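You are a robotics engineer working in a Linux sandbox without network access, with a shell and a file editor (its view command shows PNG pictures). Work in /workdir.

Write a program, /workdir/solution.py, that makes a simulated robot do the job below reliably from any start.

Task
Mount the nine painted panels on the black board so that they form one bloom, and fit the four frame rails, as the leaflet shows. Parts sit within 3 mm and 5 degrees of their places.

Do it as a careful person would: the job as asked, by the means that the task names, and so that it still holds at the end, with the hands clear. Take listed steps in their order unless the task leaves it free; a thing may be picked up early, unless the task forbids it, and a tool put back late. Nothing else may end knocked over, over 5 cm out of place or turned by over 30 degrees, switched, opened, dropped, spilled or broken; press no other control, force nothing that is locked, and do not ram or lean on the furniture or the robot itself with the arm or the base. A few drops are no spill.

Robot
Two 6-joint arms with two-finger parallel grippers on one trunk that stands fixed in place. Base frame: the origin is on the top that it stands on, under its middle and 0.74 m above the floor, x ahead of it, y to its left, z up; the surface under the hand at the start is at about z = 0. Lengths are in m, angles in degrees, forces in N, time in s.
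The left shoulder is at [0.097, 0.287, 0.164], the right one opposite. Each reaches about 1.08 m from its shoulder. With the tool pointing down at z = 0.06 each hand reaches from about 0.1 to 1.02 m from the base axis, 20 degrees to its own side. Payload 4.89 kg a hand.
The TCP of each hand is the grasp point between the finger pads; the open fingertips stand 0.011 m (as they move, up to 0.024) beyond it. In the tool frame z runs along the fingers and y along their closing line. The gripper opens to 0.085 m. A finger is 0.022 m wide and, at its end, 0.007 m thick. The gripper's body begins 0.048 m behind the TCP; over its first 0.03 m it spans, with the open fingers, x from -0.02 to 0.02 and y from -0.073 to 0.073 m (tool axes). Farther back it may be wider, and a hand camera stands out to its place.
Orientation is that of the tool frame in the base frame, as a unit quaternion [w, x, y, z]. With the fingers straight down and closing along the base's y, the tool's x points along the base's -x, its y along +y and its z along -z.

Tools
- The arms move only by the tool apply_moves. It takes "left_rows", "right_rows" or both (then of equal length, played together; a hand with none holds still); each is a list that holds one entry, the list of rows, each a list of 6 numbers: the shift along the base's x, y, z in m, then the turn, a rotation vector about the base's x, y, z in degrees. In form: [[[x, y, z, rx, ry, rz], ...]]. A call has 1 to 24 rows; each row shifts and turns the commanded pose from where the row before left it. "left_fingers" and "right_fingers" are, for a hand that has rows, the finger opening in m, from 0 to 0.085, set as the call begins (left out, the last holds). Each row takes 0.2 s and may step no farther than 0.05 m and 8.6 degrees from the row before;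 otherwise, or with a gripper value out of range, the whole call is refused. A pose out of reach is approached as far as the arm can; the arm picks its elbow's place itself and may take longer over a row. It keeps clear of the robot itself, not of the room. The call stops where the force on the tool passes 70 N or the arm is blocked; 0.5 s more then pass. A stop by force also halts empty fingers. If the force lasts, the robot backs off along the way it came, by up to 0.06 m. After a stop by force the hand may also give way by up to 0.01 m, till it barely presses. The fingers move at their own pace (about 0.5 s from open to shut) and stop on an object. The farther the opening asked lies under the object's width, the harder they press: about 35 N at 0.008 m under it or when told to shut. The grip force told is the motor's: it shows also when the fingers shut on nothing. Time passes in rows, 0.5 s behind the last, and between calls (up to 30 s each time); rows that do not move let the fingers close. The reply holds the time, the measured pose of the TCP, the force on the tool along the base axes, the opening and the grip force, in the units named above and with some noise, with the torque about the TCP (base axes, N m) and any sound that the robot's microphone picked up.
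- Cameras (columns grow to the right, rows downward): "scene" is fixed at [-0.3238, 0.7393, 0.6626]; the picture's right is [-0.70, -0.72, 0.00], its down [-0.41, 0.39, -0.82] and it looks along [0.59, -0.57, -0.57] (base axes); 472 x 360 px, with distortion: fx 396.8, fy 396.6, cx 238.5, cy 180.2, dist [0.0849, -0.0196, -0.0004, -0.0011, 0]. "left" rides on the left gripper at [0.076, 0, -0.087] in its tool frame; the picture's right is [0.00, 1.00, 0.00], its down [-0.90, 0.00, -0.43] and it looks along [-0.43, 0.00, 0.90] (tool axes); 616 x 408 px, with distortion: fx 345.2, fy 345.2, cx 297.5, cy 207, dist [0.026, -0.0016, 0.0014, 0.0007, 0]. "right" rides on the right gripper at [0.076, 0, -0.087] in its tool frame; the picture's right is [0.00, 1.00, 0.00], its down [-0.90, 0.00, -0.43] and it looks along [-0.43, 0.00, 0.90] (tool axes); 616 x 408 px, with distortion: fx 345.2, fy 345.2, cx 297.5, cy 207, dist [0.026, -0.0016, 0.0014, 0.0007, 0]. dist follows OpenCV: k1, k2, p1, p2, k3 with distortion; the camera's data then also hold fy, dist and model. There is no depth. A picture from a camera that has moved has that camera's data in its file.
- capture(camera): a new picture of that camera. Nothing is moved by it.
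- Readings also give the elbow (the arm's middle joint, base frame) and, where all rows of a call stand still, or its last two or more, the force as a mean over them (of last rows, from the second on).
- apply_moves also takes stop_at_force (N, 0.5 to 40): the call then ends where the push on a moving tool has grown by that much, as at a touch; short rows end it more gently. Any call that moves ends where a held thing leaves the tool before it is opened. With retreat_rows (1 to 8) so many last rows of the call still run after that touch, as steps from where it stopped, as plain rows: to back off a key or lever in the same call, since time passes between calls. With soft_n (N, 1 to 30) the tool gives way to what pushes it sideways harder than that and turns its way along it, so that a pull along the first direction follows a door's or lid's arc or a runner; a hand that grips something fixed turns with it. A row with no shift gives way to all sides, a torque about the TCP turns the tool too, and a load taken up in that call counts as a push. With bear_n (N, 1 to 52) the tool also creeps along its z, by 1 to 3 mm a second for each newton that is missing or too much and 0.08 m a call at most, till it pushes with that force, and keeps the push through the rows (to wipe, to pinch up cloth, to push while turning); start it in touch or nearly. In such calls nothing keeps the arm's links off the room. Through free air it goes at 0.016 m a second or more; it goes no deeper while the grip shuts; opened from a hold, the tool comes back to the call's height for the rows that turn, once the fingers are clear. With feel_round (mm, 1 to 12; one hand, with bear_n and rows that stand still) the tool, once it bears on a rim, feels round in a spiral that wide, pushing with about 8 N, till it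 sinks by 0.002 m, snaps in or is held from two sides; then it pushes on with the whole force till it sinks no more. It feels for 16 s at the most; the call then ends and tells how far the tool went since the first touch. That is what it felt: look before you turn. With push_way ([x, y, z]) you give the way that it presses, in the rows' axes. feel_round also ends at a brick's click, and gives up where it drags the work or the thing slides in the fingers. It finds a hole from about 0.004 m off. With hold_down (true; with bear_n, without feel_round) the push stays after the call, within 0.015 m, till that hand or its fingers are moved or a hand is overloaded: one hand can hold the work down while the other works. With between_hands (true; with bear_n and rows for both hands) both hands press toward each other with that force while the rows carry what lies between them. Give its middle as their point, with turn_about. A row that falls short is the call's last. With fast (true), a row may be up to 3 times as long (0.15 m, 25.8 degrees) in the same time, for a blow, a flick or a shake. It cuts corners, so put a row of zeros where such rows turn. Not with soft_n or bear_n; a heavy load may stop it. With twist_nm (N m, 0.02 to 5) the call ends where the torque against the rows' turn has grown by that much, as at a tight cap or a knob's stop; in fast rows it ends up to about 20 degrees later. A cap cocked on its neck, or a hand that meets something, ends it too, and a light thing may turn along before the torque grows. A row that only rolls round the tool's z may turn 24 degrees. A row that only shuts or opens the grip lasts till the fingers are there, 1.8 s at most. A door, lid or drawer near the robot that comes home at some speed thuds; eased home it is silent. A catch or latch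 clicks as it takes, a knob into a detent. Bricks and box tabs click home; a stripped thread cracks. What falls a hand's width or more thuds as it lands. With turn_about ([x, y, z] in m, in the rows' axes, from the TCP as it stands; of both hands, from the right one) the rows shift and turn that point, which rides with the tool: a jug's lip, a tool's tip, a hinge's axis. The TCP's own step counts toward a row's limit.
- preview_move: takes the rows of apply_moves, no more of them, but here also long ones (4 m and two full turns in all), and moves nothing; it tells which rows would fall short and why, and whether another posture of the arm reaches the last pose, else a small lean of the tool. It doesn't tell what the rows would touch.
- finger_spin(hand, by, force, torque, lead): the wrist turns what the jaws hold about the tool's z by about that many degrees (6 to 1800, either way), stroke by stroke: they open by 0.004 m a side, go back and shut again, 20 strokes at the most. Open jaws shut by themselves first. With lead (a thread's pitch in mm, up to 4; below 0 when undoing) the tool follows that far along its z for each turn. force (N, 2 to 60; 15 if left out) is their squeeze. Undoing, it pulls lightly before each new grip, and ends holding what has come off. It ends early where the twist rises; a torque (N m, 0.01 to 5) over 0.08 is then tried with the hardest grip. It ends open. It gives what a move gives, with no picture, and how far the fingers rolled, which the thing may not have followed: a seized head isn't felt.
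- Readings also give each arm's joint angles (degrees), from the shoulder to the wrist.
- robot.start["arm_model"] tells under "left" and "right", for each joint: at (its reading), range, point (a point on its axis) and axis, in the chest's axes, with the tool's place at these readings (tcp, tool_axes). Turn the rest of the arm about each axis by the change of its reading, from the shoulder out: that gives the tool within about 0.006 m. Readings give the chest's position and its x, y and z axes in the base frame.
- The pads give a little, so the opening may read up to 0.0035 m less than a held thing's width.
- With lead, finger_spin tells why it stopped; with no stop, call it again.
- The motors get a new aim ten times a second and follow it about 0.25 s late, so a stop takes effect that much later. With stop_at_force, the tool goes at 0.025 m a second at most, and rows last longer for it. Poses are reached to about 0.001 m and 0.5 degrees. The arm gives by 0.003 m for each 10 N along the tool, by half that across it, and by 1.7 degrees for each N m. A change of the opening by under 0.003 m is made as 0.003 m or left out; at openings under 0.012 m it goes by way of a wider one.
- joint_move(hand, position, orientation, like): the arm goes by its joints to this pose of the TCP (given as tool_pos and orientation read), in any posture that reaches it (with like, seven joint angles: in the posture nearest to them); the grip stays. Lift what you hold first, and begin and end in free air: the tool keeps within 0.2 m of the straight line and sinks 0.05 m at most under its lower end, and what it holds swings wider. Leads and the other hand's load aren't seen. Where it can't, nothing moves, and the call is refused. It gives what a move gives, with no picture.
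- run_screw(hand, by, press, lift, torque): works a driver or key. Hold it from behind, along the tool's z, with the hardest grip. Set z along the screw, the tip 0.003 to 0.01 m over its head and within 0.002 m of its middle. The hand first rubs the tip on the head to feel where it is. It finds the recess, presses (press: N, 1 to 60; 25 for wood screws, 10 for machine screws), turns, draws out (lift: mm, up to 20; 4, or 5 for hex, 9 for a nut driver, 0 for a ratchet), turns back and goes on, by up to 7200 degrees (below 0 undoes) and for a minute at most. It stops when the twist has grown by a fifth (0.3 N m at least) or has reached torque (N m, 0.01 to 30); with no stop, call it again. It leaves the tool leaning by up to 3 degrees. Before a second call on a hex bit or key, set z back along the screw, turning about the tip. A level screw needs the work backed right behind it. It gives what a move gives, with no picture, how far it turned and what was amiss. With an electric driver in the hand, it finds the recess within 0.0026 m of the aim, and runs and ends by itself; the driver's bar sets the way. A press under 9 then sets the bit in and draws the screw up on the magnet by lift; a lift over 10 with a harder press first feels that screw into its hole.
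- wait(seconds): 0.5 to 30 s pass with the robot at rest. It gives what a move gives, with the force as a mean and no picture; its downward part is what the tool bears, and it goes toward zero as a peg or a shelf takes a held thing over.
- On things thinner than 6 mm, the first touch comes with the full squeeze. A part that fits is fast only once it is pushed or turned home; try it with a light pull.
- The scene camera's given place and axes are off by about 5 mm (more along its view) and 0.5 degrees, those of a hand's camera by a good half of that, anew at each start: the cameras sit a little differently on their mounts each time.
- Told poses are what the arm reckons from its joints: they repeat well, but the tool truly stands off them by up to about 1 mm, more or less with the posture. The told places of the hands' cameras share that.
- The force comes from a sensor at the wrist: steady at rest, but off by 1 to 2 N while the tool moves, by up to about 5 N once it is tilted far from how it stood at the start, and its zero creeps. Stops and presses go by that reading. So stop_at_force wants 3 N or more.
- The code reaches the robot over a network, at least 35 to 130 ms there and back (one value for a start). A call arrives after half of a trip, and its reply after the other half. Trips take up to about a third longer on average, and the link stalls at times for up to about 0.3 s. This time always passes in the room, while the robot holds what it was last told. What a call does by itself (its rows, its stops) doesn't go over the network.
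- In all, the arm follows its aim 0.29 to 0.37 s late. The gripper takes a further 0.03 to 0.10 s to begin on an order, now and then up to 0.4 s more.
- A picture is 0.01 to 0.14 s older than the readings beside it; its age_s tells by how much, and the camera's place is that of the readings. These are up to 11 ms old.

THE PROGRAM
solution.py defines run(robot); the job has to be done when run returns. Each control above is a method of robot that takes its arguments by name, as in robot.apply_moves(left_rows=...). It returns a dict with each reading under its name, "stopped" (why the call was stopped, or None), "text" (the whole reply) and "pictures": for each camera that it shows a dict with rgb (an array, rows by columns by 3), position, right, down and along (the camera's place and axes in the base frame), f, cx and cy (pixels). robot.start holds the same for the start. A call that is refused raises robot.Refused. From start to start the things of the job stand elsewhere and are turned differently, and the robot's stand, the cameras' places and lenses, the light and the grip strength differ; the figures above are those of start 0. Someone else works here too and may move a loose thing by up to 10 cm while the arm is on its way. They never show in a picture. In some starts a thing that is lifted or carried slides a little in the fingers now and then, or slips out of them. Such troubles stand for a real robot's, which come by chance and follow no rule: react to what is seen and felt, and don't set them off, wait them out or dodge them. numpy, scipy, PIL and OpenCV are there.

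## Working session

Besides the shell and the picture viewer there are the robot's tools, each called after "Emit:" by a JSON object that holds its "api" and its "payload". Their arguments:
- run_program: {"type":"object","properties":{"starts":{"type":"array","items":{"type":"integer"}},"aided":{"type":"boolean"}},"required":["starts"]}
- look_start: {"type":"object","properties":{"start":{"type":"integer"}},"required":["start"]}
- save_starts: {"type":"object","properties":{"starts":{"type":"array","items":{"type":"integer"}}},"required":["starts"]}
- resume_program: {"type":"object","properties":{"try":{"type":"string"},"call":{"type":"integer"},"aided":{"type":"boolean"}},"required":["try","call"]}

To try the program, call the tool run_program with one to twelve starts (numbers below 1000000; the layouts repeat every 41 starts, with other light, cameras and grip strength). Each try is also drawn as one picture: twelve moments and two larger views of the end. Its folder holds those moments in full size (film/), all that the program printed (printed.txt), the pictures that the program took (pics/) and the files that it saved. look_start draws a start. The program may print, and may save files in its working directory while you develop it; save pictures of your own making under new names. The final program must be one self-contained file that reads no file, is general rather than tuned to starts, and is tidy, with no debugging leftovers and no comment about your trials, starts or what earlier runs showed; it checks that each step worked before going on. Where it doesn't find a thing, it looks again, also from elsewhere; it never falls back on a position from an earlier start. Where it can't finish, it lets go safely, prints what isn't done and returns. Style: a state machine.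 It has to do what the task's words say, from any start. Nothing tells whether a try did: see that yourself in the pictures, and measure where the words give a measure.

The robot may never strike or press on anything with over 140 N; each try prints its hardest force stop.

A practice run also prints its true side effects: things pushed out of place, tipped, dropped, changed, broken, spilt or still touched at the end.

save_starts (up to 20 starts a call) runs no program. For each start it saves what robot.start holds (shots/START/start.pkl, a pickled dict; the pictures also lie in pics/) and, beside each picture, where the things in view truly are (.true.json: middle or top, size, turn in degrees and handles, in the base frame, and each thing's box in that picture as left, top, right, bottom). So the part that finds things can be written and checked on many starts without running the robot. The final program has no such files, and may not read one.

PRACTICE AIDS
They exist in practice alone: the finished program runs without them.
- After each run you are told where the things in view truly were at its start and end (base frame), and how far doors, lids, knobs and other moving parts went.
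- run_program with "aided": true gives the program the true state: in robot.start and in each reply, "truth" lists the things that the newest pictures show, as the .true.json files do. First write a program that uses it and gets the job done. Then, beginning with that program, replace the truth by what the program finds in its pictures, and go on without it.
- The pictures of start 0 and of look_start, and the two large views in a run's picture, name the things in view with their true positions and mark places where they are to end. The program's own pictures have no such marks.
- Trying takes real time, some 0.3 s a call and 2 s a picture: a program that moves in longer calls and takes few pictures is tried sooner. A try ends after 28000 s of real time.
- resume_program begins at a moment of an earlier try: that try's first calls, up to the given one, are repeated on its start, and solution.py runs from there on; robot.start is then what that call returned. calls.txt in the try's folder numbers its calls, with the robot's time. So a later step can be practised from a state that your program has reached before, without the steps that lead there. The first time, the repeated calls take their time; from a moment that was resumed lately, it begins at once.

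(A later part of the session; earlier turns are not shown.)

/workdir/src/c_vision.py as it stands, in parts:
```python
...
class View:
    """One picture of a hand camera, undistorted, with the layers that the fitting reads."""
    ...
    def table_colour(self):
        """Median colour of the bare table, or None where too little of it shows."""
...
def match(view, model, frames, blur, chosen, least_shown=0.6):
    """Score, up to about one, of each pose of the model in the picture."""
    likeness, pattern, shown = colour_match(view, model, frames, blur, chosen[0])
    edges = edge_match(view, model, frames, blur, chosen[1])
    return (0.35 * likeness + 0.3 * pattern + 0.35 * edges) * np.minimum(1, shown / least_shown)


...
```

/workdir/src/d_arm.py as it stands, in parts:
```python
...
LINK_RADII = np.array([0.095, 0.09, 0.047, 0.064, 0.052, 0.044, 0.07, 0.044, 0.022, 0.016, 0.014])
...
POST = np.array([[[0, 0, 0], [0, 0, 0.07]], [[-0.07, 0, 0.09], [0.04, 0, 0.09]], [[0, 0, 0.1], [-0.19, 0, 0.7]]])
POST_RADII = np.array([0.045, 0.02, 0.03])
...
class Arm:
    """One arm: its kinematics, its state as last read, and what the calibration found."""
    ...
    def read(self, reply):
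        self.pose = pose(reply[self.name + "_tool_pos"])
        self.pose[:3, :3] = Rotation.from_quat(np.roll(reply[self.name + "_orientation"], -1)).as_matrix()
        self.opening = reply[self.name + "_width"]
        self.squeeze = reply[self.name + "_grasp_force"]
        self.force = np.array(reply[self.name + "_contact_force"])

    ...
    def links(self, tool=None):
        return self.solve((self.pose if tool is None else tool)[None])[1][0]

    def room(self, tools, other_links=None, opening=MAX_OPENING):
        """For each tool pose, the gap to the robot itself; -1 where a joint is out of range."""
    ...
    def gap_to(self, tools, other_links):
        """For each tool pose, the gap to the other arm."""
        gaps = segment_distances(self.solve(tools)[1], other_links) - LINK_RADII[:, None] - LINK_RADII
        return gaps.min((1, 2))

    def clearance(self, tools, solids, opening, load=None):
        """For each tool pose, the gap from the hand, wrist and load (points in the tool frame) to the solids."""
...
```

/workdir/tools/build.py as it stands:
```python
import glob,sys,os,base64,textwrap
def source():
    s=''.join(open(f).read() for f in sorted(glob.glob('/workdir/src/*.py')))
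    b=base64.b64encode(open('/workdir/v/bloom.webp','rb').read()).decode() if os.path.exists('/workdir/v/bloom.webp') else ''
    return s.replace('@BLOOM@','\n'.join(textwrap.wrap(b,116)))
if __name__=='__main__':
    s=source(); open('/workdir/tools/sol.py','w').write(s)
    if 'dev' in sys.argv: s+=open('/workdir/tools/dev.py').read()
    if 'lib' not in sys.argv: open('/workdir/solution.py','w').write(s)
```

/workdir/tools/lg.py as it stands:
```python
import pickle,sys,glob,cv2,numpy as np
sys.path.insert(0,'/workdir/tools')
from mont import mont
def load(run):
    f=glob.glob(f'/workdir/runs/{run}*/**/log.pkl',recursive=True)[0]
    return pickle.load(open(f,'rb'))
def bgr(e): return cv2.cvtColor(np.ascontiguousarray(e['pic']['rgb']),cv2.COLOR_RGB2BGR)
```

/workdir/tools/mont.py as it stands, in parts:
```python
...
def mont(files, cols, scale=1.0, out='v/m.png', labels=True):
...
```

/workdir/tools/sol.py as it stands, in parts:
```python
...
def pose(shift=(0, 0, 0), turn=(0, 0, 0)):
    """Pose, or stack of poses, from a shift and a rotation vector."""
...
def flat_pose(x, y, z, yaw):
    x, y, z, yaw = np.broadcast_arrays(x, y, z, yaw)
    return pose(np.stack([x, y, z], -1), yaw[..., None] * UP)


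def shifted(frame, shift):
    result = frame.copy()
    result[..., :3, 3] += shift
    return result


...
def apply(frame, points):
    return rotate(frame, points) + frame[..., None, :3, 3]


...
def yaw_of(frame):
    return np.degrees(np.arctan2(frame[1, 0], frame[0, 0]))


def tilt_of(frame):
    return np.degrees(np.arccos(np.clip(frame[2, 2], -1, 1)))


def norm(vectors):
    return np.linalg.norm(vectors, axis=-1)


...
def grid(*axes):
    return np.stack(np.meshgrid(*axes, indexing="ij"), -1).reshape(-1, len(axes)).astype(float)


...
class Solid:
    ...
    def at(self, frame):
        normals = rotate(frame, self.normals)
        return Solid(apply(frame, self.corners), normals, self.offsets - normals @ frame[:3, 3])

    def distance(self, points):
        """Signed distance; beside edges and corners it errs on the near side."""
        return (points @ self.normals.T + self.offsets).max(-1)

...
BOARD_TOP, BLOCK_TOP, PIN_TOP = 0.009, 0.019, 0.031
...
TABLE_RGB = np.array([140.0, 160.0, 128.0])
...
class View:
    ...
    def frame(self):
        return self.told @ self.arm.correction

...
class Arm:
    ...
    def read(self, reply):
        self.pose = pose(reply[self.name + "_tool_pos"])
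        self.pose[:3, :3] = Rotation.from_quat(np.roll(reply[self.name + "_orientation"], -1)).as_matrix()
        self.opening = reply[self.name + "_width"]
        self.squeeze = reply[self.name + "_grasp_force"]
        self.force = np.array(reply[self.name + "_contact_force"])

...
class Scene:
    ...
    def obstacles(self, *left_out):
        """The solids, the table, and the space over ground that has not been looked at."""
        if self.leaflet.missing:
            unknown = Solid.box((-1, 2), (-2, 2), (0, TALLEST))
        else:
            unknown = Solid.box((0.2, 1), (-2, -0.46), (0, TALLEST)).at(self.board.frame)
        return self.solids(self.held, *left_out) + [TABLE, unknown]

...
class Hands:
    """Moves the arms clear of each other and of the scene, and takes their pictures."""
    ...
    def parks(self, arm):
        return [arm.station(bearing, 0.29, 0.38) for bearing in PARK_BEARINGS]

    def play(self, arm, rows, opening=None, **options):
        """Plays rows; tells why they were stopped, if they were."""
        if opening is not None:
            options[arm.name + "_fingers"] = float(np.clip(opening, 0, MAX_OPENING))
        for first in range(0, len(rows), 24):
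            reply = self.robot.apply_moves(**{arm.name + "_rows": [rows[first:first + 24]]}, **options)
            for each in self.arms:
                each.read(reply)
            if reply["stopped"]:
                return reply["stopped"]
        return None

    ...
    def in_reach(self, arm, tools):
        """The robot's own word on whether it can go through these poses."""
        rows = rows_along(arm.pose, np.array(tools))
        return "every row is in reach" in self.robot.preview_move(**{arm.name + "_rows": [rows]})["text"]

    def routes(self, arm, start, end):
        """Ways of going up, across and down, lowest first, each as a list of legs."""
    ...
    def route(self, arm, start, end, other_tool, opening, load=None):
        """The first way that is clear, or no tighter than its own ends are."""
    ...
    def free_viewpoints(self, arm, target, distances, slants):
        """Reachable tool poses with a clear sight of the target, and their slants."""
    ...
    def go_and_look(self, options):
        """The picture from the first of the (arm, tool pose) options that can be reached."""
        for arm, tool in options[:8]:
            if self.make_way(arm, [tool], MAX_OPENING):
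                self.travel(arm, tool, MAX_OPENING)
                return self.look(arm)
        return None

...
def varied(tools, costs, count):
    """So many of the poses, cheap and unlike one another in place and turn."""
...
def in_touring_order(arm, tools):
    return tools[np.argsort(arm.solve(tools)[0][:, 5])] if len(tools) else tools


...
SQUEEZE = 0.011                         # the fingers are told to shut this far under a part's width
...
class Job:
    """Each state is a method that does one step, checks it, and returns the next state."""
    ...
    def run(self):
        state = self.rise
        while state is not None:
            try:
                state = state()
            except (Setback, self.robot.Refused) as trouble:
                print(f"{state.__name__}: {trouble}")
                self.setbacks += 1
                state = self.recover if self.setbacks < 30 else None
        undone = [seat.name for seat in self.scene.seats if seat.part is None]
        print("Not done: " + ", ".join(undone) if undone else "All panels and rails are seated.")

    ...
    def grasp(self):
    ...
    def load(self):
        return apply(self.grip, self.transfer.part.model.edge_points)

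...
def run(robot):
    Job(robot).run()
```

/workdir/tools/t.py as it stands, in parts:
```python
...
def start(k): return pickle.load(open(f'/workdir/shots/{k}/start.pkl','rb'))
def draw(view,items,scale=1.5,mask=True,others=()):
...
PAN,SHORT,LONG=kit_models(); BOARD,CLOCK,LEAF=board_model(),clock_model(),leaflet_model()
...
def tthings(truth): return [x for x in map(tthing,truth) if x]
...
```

```bash
cd /workdir; cat >> tools/t.py <<'E'
def unpack(e):
    e=dict(e)
    if 'pictures' in e: e['pictures']={c:{k:(cv2.imdecode(v,1) if k=='rgb' else v) for k,v in p.items()} for c,p in e['pictures'].items()}
    return e
def runviews(run,only=None):
    """dict call number -> View (with .truth), calibrations read from printed.txt"""
    d=glob.glob(f'/workdir/runs/{run}*')[0]; st,log=pickle.load(open(d+'/log.pkl','rb')); arms={h:Arm(h,st) for h in('left','right')}
    for l in open(d+'/printed.txt'):
        m=re.match(r'\s+(left|right) (\[.*)',l)
        if m and 'none' not in l:
            x=np.array(re.findall(r'-?\d+\.\d*',m[2]),float).reshape(4,3); arms[m[1]].correction=pose(x[0]/1000,x[1]); arms[m[1]].board=pose(x[2]/1000,x[3])
    V={}
    for i,(name,kw,e) in enumerate(log,1):
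        if 'left_tool_pos' in e:
            for a in arms.values(): a.read(e)
        if name=='capture' and (only is None or i in only):
            a=arms[kw['camera']]; o=arms['left' if a.name=='right' else 'right']
            v=View(unpack(e)['pictures'][a.name],a,np.concatenate([a.links()[:4],o.links(),POST]),0.8*np.r_[LINK_RADII[:4],LINK_RADII,POST_RADII]); tc=v.table_colour()
            if tc is not None: a.balance=TABLE_RGB/tc
            v.balance=np.float32(a.balance); v.truth=e.get('truth'); v.tc=tc; v.n=i; V[i]=v
    return V
def sheet(V,items=lambda v:[],cols=3,scale=.85,out='v/a.png'):
    ims=[]
    for v in V:
        im=draw(v,items(v),scale); cv2.putText(im,f'{v.n} {v.arm.name}',(6,16),0,.55,(0,0,255),2); ims.append(im)
    mont(ims,cols,1,out)
E
cat > tools/x.py <<'E'
from t import *
V=runviews('010'); print({k:None if v.tc is None else v.balance.round(2) for k,v in V.items()})
sheet([V[k] for k in V if k in(4,6,37,39,41,43,54,56,61,74,91,92)][:12])
E
python3 tools/x.py; sed -n 40,62p runs/010_start3/printed.txt | cut -c1-200
```

```text
{4: array([1.02, 1.06, 1.01], dtype=float32), 6: array([1.13, 1.18, 1.13], dtype=float32), 9: array([1.  , 1.04, 1.  ], dtype=float32), 11: array([1.15, 1.19, 1.16], dtype=float32), 13: array([1.16, 1.21, 1.16], dtype=float32), 15: array([1.23, 1.27, 1.24], dtype=float32), 17: array([1.04, 1.07, 1.04], dtype=float32), 19: array([1.25, 1.29, 1.27], dtype=float32), 23: array([1.02, 1.09, 1.05], dtype=float32), 25: array([0.92, 0.99, 0.94], dtype=float32), 27: array([1.03, 1.11, 1.08], dtype=float32), 29: array([0.93, 0.99, 0.95], dtype=float32), 31: array([1.01, 1.08, 1.04], dtype=float32), 33: array([0.92, 0.99, 0.95], dtype=float32), 35: array([1.44, 1.48, 1.47], dtype=float32), 37: array([0.86, 0.92, 0.87], dtype=float32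), 39: array([0.97, 1.03, 0.98], dtype=float32), 41: array([0.95, 1.02, 0.98], dtype=float32), 43: array([0.86, 0.92, 0.88], dtype=float32), 46: array([0.91, 0.97, 0.92], dtype=float32), 54: array([1.  , 1.07, 1.02], dtype=float32), 57: array([0.92, 0.98, 0.93], dtype=float32), 61: array([0.92, 0.98, 0.93], dtype=float32), 63: array([0.95, 1.01, 0.96], dtype=float32), 65: array([0.93, 0.99, 0.94], dtype=float32), 67: array([0.93, 1.  , 0.95], dtype=float32), 74: array([1.08, 1.17, 1.14], dtype=float32), 77: array([1.11, 1.19, 1.17], dtype=float32), 81: array([1.05, 1.13, 1.1 ], dtype=float32), 83: array([0.89, 0.95, 0.91], dtype=float32), 91: array([0.96, 1.03, 1.01], dtype=float32), 97: array([1.  , 1.07, 1.03], dtype=float32), 99: array([0.94, 1.01, 0.96], dtype=float32), 106: array([0.93, 1.  , 0.95], dtype=float32), 109: array([0.92, 0.99, 0.94], dtype=float32), 113: array([0.88, 0.95, 0.91], dtype=float32), 115: array([0.94, 1.01, 0.96], dtype=float32), 117: array([0.82, 0.88, 0.84], dtype=float32), 119: array([0.95, 1.03, 0.97], dtype=float32), 121: array([0.95, 1.02, 0.97], dtype=float32), 123: array([0.86, 0.93, 0.88], dtype=float32), 125: array([0.91, 0.97, 0.92], dtype=float32), 127: array([0.91, 0.99, 0.94], dtype=float32), 130: array([1.07, 1.16, 1.12], dtype=float32), 133: array([0.91, 0.98, 0.92], dtype=float32), 135: array([0.98, 1.05, 1.02], dtype=float32), 137: array([1.09, 1.17, 1.15], dtype=float32), 139: array([1.  , 1.08, 1.03], dtype=float32), 143: array([1.04, 1.11, 1.1 ], dtype=float32), 145: array([0.92, 0.99, 0.94], dtype=float32), 147: array([0.91, 0.98, 0.94], dtype=float32), 149: array([0.97, 1.04, 1.  ], dtype=float32), 151: array([0.87, 0.93, 0.89], dtype=float32), 153: array([0.89, 0.96, 0.9 ], dtype=float32), 155: array([0.91, 0.97, 0.92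], dtype=float32), 157: array([0.89, 0.95, 0.91], dtype=float32), 159: array([0.9 , 0.96, 0.91], dtype=float32), 165: array([0.97, 1.  , 0.96], dtype=float32), 172: array([1.03, 1.07, 1.03], dtype=float32), 178: array([1.05, 1.08, 1.04], dtype=float32), 182: array([0.96, 1.03, 0.98], dtype=float32), 189: array([0.97, 1.04, 0.98], dtype=float32), 195: array([0.88, 0.95, 0.89], dtype=float32), 197: array([0.93, 1.  , 0.96], dtype=float32), 204: array([0.91, 0.97, 0.92], dtype=float32)}
  99   215s cpu 0.0 grasp>lift w 0.0381 F [ 0.7 -2.4  0.7]
 105   219s cpu 0.2 align>insert slid [-0.927  0.765  1.295] [ 0.5  0.5 -0.3] rel 0.0 F [-0.2 -0.4  0.3] 
 107   221s cpu 0.2 insert>release slid [ 0.004 -0.005  0.086] [ 0.3 -1.1 -0. ] rel 0.0 F [0.1 0.3 1.9] | off [-0.029 -0.702 -0.358] [-0.3 -1.2 -0.2] max 0.9 0.2
 112   226s cpu 0.7 verify>choose err [-0.7  1.8  1.7] -0.0 tilt 0.2/0 | off [-0.505 -0.581 -0.283] [ 0.7 -0.6  0. ] max 0.9 0.2
 113   226s cpu 0.0 choose>seek panel 9 try 1
seek: panel 9 is nowhere to be seen
 143   283s cpu 0.0 recover>choose 
 143   283s cpu 0.0 choose>seek panel 9 try 6
 143   305s cpu 4.4 seek>plan missing clock face,panel 1
 155   305s cpu 0.1 plan>approach right panel 9 at [0.068 0.223 0.009] w 0.048 tilt 0 cost 0.0 open 0.070 out 0.000 rel 0.0 SEAT
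approach: no clear way to panel 9
 155   305s cpu 0.0 recover>choose 
 155   305s cpu 0.0 choose>seek panel 9 try 7
 155   309s cpu 0.3 seek>plan missing clock face,panel 1
 157   309s cpu 0.1 plan>approach right panel 9 at [0.069 0.221 0.009] w 0.048 tilt 10 cost 1.0 open 0.070 out 0.000 rel 0.0 SEAT
approach: no clear way to panel 9
 157   309s cpu 0.0 recover>choose 
 157   309s cpu 0.0 choose>seek panel 9 try 8
 157   311s cpu 0.3 seek>plan missing clock face,panel 1
 159   311s cpu 0.1 plan>approach right panel 9 at [0.069 0.221 0.009] w 0.048 tilt 10 cost 1.0 open 0.070 out 0.000 rel 0.0 SEAT
 159   335s cpu 0.4 approach>grasp err [-0.2  2.2 -0.5] 0.4 tilt 0.0/0 
 165   340s cpu 0.0 grasp>lift w 0.0479 F [ 1.1 -0.4  1.3]
align: what the hand holds doesn't look like panel 9
```

View /workdir/v/a.png

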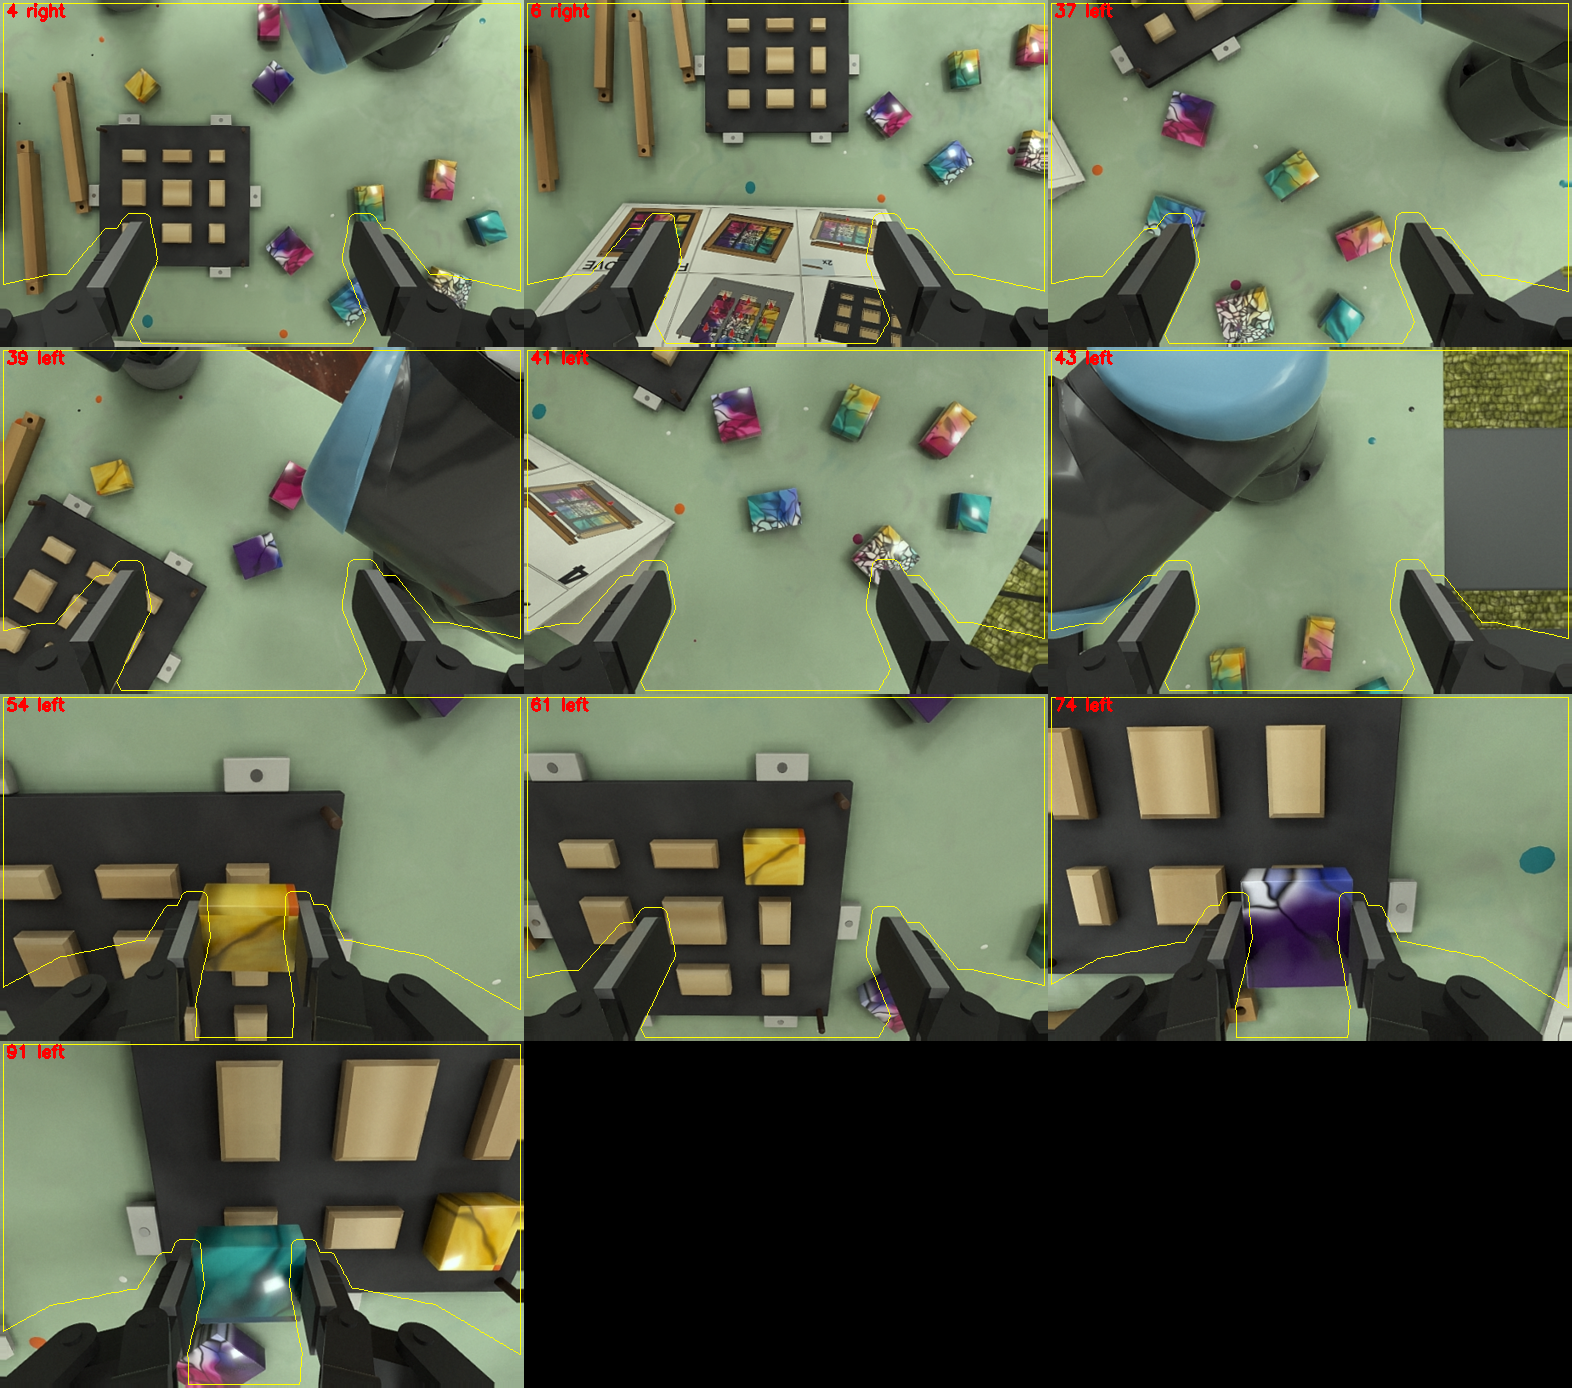

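```bash
cd /workdir; cat > tools/fake.py <<'E'
# kinematic stand-in for the robot: checks planning only (scene filled from saved truth)
from t import *
import sol, types
BOARDS={2:(.332,-.07),8:(.332,.53),9:(.332,.03),17:(.332,.43),21:(.332,-.07),24:(.332,-.07),30:(.332,-.07),33:(.332,.53)}
def layout(k,rng=None):
    allt={}
    for kk in (k,k+41,k+82):
        for f in glob.glob(f'/workdir/shots/{kk}/pics/*.true.json'):
            for t in json.load(open(f))['things']: allt[t['name'],tuple(t['centre'])]=t
    TT=tthings(allt.values())
    if not any(m is BOARD for m,f in TT): TT.append((BOARD,flat_pose(*BOARDS[k],0,0)))
    b=[f for m,f in TT if m is BOARD][0]
    if not any(m is CLOCK for m,f in TT): TT.append((CLOCK,shifted(b,[.005,-.46,0])))
    if not any(m is LEAF for m,f in TT): TT.append((LEAF,shifted(b,[.3,0,0])))
    rng=rng or np.random.default_rng(k)
    def put(m):
        while True:
            f=flat_pose(rng.uniform(.02,.6),b[1,3]+(rng.uniform(-.1,.48) if m.patterned else rng.uniform(-.38,-.1)),m.half[2],rng.uniform(-180,180) if m.patterned else rng.normal(0,6))
            P=apply(f,m.edge_points)
            if min(s.at(g).distance(P).min() for mm,g in TT for s in mm.solids)>(.02 if m.patterned else .006) and min(norm(P[:,:2]-[.06,y]).min() for y in(.42,-.42))>.12 and norm(P[:,:2]).min()>.09: return f
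    for m in list(PAN.values())+[SHORT,LONG]:
        while sum(mm is m for mm,f in TT)<(1 if m.patterned else 2): TT.append((m,put(m)))
    return TT
class Fake:
    class Refused(Exception): pass
    def __init__(s,k):
        s.start=start(k); s.p={h:Arm(h,s.start).pose for h in('left','right')}; s.w={'left':.085,'right':.085}; s.rows=0; s.job=None
    def apply_moves(s,**kw):
        h='left' if 'left_rows' in kw else 'right'
        for r in kw[h+'_rows'][0]:
            assert norm(np.array(r[:3]))<=.05 and norm(np.array(r[3:]))<=8.6,r
            p=s.p[h][:3,3]+r[:3]; s.p[h]=pose(turn=r[3:])@s.p[h]; s.p[h][:3,3]=p; s.rows+=1
        if h+'_fingers' in kw:
            s.w[h]=kw[h+'_fingers']; T=s.job.transfer
            if T and abs(s.w[h]-T.grasp.width+SQUEEZE)<1e-6: s.w[h]=T.grasp.width
        r={'stopped':None}
        for h,p in s.p.items(): r.update({h+'_tool_pos':p[:3,3].copy(),h+'_orientation':np.roll(Rotation.from_matrix(p[:3,:3]).as_quat(),1),h+'_width':s.w[h],h+'_grasp_force':0,h+'_contact_force':[0,0,0]})
        return r
    def preview_move(s,**kw): return {'text':'every row is in reach'}
def simulate(k,TT=None,verbose=False):
    TT=TT or layout(k); R=Fake(k); J=Job(R); R.job=J; S=J.scene; out=[]
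    def fill(things):
        for m,f in TT:
            for t in things:
                if t.model.name==m.name and t.frame is None: t.frame=f.copy(); t.missing=False; break
    def look(arm): return types.SimpleNamespace(tool=arm.pose.copy(),arm=arm)
    def observe(view):
        fill([S.board,S.leaflet,S.clock]+S.parts) if S.board.frame is None else None
        for p in S.parts: p.missing=False
    def calibrate(arm):
        spots = apply(S.board.frame, grid((-0.04, 0.04), (-0.05, 0.05), (BOARD_TOP,)))
        found = [J.hands.free_viewpoints(arm, spot, (0.2, 0.27), (10.0, 25.5, 38.0)) for spot in spots]
        tools, slants = (np.concatenate(column) for column in zip(*found))
        n=sum(J.hands.go_and_look([(arm,t)]) is not None for t in in_touring_order(arm, varied(tools, np.abs(slants - 25.5) / 40, 6)))
        if n<6: out.append(f'cal{arm.name[0]}{n}')
        if n>=3: arm.board=S.board.frame
        return []
    J.hands.look=look; S.observe=observe; J.hands.calibrate=calibrate; J.measure_grip=lambda *a:None
    sol.polish=lambda v,m,f,*a:f; sol.refine=lambda v,m,f,*a,**k:(f,1)
    plan=J.planner.plan
    def p(part,seat):
        T=plan(part,seat)
        if T: out.append(f"{T.arm.name[0].upper()}{T.part.model.name[-1] if T.part.model.patterned else T.part.model.name[0]}"+(f"t{np.degrees(np.arccos(-T.grasp.tool[2,2])):.0f}" if T.grasp.tool[2,2]>-.999 else '')+(f'o{norm(T.way_out)*1000:.0f}' if norm(T.way_out) else '')+('' if T.seat else '~')+('!' if T.grasp.cost-np.degrees(np.arccos(-T.grasp.tool[2,2]))/10>1.9 else ''))
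        return T
    J.planner.plan=p
    msgs=[]; sol.print=lambda *a:msgs.append(' '.join(map(str,a)))
    t=time.time(); J.run()
    print(k,S.board.frame[:2,3],f'{time.time()-t:.0f}s rows {R.rows}',' '.join(out),[m for m in msgs if 'All panels' not in m][:5],flush=True)
    return J
if __name__=='__main__':
    for k in map(int,sys.argv[1:]): simulate(k)
E
export OMP_NUM_THREADS=1; (timeout 550 python3 tools/fake.py $(seq 0 2 40) > v/f0.txt 2>&1 &  sleep 2; timeout 550 python3 tools/fake.py $(seq 1 2 40) > v/f1.txt 2>&1; wait); sort -n v/f0.txt v/f1.txt | cut -c1-330
```

```text
                                    ~~~~~~~~^^^
                   ~~~~~^^
           ^^^^^^^^^^^^^^^^^^^^^^^^^^^^^^^^^^^^^^^^^^^^^^^^^^^^^^^^^
    assert norm(np.array(r[:3]))<=.05 and norm(np.array(r[3:]))<=8.6,r
    for k in map(int,sys.argv[1:]): simulate(k)
    hands.travel(arm, hovers[0], transfer.opening)
    reply = self.robot.apply_moves(**{arm.name + "_rows": [rows[first:first + 24]]}, **options)
    self.follow(arm, legs, opening, 4 if load is None else 3)
    state = state()
    stopped = self.play(arm, self.rows_for(arm, legs, stride), opening)
    t=time.time(); J.run()
    ~~~~~~~~~~~^^^^^^^^^^^^^^^^^^^^^^^^^^^^^^^^^^^^^^^^^^^^^^
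    ~~~~~~~~~~~~^^^^^^^^^^^^^^^^^^^^^^^^^^^^^^^^^^
  File "/workdir/tools/fake.py", line 31, in apply_moves
  File "/workdir/tools/fake.py", line 67, in simulate
  File "/workdir/tools/fake.py", line 71, in <module>
  File "/workdir/tools/sol.py", line 1035, in play
  File "/workdir/tools/sol.py", line 1054, in follow
  File "/workdir/tools/sol.py", line 1120, in travel
  File "/workdir/tools/sol.py", line 1476, in run
  File "/workdir/tools/sol.py", line 1583, in approach
AssertionError: [0.006237723419143054, -0.005911253072260314, 0.0, -1.9621738715126122e-16, 1.1648231091750896e-16, -9.673067622965338]
Traceback (most recent call last):
1 [0.332 0.43 ] 4s rows 1229 calr0 L3 L9t30~ L9t10 L7t10 L1 L4 L6 L2 L8t10 L5 Ls Ls Ll Llt40o12 []
3 [0.332 0.08 ] 3s rows 1481 L7 L3 R9 L1 L6 L4 L2 L8t10 L5 Ls Rs Rl Llo18 []
5 [0.332 0.03 ] 3s rows 1347 L1 L9 L3 L7 L4t10 L6 L2t40 L8 L5 Rs Ls Rl Ll Rlt10 ['approach: no clear way to long rail']
7 [0.332 0.03 ] 4s rows 1341 L9 L1 L3 L7 R8 L8t10 L4 L6 L2t20 R5 R5 R5 R5 L5t10 Ls Rs Rl Rl ['approach: no clear way to panel 8', 'approach: no clear way to panel 5', 'approach: no clear way to panel 5', 'approach: no clear way to panel 5', 'approach: no clear way to panel 5']
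9 [0.332 0.03 ] 3s rows 1320 L7 L1 L9 L3 L4 L6 L2t40 L8 R5t10 R5t20 L5t20 Ls Rs Rl Rl ['approach: no clear way to panel 5', 'approach: no clear way to panel 5']
11 [ 0.332 -0.07 ] 3s rows 1456 R9 L3 L7 L1t40 L4 R6 R2 L8 L5 Rs Rs Ll Rlt10 Rlt10 ['approach: no clear way to long rail']
13 [0.332 0.13 ] 3s rows 1396 L7 R9 L1 L3t10 R4t10 L4t20 L8 L6t20 L2 L5 Ls Rs Ll Ll ['approach: no clear way to panel 4']
15 [0.332 0.08 ] 7s rows 627 L1 R2t30~ L7 L9t10 R2t30~ L2t20~ ['approach: no clear way to panel 2', 'plan: no way to take panel 3 to its seat', 'approach: no clear way to panel 2', 'plan: no way to take panel 3 to its seat', 'plan: no way to take panel 3 to its seat']
17 [0.332 0.43 ] 2s rows 1191 calr0 L1 L3 L7t10 L9t10 L2 L6 L8t10 L4 L5t40 Ls Ls Ll Llt40 []
19 [ 0.332 -0.07 ] 4s rows 1633 R1 L7 R9 R9 R9t10 R3 R9t10 L4 R8 L2 L6t10 L5 Ls Rst10 Rlt10 Rlt20o18 ['approach: no clear way to panel 9', 'approach: no clear way to panel 9', 'approach: no clear way to panel 9']
21 [ 0.332 -0.07 ] 3s rows 1367 L3 L7 L9t10 L1t10 L4 R6 L8 R2 R5 Rs Rs Rl Rl []
23 [ 0.332 -0.07 ] 4s rows 1442 L9 L7 L3 L1 R6 L8 L4 L2t20 L5 Rs Ls Lst10 Rs Rl Rl ['approach: no clear way to short rail', 'approach: no clear way to short rail']
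25 [0.332 0.03 ] 3s rows 1333 L7 L1 L9 L3 L8 L6 L2 L4 R5 Rs Rs Rl Rl []
27 [ 0.332 -0.02 ] 3s rows 1527 R1 L9 L3 L7 L8 L2 L4t30 L6 L5 Rs Rs Ll Ll Rlt10 ['approach: no clear way to long rail']
29 [0.282 0.13 ] 6s rows 1383 L3 L7 L9 L1t10 L6t10 L8t40~ L8 L4 L2 R5t10 R5t10 R5t20 L5t30 Ls Rs Ll Rl ['approach: no clear way to panel 5', 'approach: no clear way to panel 5', 'approach: no clear way to panel 5']
31 [ 0.332 -0.07 ] 3s rows 1555 R7 R1 L9 L3 L2 L4 R8t10 L6 R5 Rs Rs Rl Rlt10 []
33 [0.332 0.53 ] 8s rows 1329 calr0 L9t10 L3t10 L1 L7 L6 L4 L2 L8t10 L5 Ls Lst10 Llt10 Rlt10~! Llt40! ['approach: no clear way to long rail']
35 [ 0.332 -0.02 ] 3s rows 1402 L7 L9 L1t30 L3t10 R2 L6 L4 L8 L5 Rs Rs Rl Rl []
37 [ 0.282 -0.07 ] 6s rows 1017 R1 L3 L9 L7 L4 R6 R2t10 L8t40~ L8t40~ ['approach: no clear way to panel 8', 'approach: no clear way to panel 8', 'plan: no way to take panel 8 to its seat', 'plan: no way to take panel 8 to its seat', 'plan: no way to take panel 8 to its seat']
39 [ 0.282 -0.02 ] 3s rows 1290 L1 L9 L3t30 L7 L4 R2 R2 L2t10 L6 L8 L5 Rs Rs Rl Rlt20 ['approach: no clear way to panel 2', 'approach: no clear way to panel 2']
```

```bash
cd /workdir; wc -l src/*; cat > tools/x.py <<'E'
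from fake import *
orig=Hands.make_way
def mw(self,arm,tools,opening):
    r=orig(self,arm,tools,opening)
    if not r and len(tools)==2:
        other=self.other(arm); stops=[arm.pose]+list(tools)
        print('FAIL',arm.name,[ (s[:3,3],round(yaw_of(s)),round(180-tilt_of(s))) for s in stops],'other',other.pose[:3,3])
        for pi,park in enumerate([other.pose]+self.parks(other)):
            g=arm.gap_to(np.array(tools),other.links(park)).min()
            rs=[bool(self.route(arm,a,b,park,opening)) for a,b in zip(stops,stops[1:])]
            print('   ',pi,round(g,3),rs,bool(self.route(other,other.pose,park,arm.pose,other.opening)))
        for a,b in zip(stops,stops[1:]):
            if not self.route(arm,a,b,park,opening):
                print('     ',[(round(arm.room(np.concatenate(l),None,opening).min(),3),round(arm.gap_to(np.concatenate(l),other.links(park)).min(),3),round(arm.clearance(np.concatenate(l),self.scene.obstacles(),opening).min(),3)) for l in self.routes(arm,a,b)][:9])
        raise StopIteration
    return r
Hands.make_way=mw
for k in (5,7,9,13,15,19,37):
    try: simulate(k)
    except StopIteration: pass
E
python3 tools/x.py | sed 's/np.float64//g; s/array//g'
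```

```text
  149 src/a_geometry.py
  157 src/b_models.py
  294 src/c_vision.py
  181 src/d_arm.py
  174 src/e_scene.py
  213 src/f_motion.py
  236 src/g_grasps.py
  299 src/h_job.py
 1703 total
FAIL left [(([0.349, 0.445, 0.38 ]), -147, 0), (([ 0.317, -0.293,  0.107]), -2, 0), (([0.234, 0.064, 0.116]), 90, 0)] other [ 0.43  -0.004  0.122]
    0 -0.098 [False, True] True
    1 0.048 [False, True] True
    2 0.013 [True, True] True
    3 -0.018 [False, False] True
    4 0.032 [False, True] True
      [((0.105), (-0.082), (0.046)), ((0.109), (-0.082), (0.046)), ((0.107), (-0.082), (0.046)), ((-1.0), (-0.082), (0.046)), ((-1.0), (-0.082), (0.046)), ((-1.0), (-0.082), (0.046))]
FAIL right [(([ 0.349, -0.445,  0.38 ]), 147, 0), (([0.243, 0.26 , 0.102]), -143, 0), (([0.272, 0.035, 0.111]), -90, 0)] other [0.272 0.095 0.11 ]
    0 -0.111 [False, True] True
    1 -0.036 [False, True] True
    2 -0.043 [False, True] True
    3 -0.044 [False, True] True
    4 0.049 [False, True] True
      [((0.105), (-0.114), (0.064)), ((0.109), (-0.114), (0.064)), ((0.109), (-0.114), (0.064)), ((0.108), (-0.114), (0.064)), ((0.108), (-0.114), (0.064)), ((0.108), (-0.114), (0.064))]
FAIL right [(([ 0.349, -0.445,  0.38 ]), 147, 0), (([0.172, 0.29 , 0.104]), -23, 10), (([0.327, 0.025, 0.113]), -90, 10)] other [0.272 0.035 0.11 ]
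    0 -0.092 [False, False] True
    1 -0.08 [False, True] True
    2 -0.077 [False, True] True
    3 -0.057 [False, True] True
    4 0.046 [False, True] True
      [((0.104), (-0.119), (0.07)), ((0.109), (-0.119), (0.07)), ((0.107), (-0.119), (0.07)), ((0.107), (-0.119), (0.07)), ((0.107), (-0.119), (0.07)), ((0.107), (-0.119), (0.07))]
FAIL right [(([ 0.349, -0.445,  0.38 ]), 147, 0), (([0.212, 0.297, 0.103]), -43, 10), (([0.33 , 0.195, 0.112]), 0, 10)] other [0.388 0.067 0.11 ]
    0 -0.11 [False, False] True
    1 -0.046 [False, True] True
    2 -0.048 [False, True] True
    3 -0.05 [False, True] True
    4 0.05 [False, True] True
      [((0.105), (-0.12), (0.052)), ((0.11), (-0.12), (0.052)), ((0.108), (-0.12), (0.052)), ((0.108), (-0.119), (0.052)), ((0.108), (-0.119), (0.052)), ((0.108), (-0.119), (0.052))]
FAIL right [(([ 0.349, -0.445,  0.38 ]), 147, 0), (([0.189, 0.305, 0.101]), 168, 30), (([0.237, 0.26 , 0.101]), 180, 30)] other [0.388 0.145 0.108]
    0 -0.124 [False, False] True
    1 -0.046 [False, True] True
    2 -0.069 [False, True] True
    3 -0.005 [False, True] True
    4 0.047 [False, True] True
      [((0.105), (-0.088), (0.067)), ((0.11), (-0.088), (0.067)), ((0.109), (-0.088), (0.067)), ((0.108), (-0.106), (0.067)), ((0.108), (-0.106), (0.067)), ((0.108), (-0.106), (0.067))]
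FAIL right [(([ 0.349, -0.445,  0.38 ]), 147, 0), (([0.184, 0.251, 0.1  ]), -27, 0), (([ 0.272, -0.13 ,  0.109]), 180, 0)] other [ 0.271 -0.005  0.109]
    0 -0.091 [False, False] True
    1 -0.064 [False, True] True
    2 -0.076 [False, True] True
    3 -0.029 [False, False] True
    4 0.055 [False, True] True
      [((0.103), (-0.09), (0.066)), ((0.109), (-0.09), (0.066)), ((0.108), (-0.09), (0.066)), ((0.108), (-0.09), (0.066)), ((0.108), (-0.09), (0.066)), ((0.108), (-0.09), (0.066))]
FAIL left [(([0.349, 0.445, 0.38 ]), -147, 0), (([0.012, 0.294, 0.1  ]), 53, 40), (([0.16, 0.11, 0.1 ]), 0, 40)] other [ 0.337 -0.068  0.11 ]
    0 0.163 [False, True] True
    1 0.237 [False, True] True
    2 0.241 [False, True] True
    3 0.273 [False, True] True
    4 0.366 [False, True] True
      [((0.001), (0.401), (0.067)), ((0.001), (0.326), (0.067)), ((0.001), (0.23), (0.067)), ((0.001), (0.401), (0.067)), ((0.001), (0.335), (0.067)), ((0.001), (0.243), (0.067))]
```

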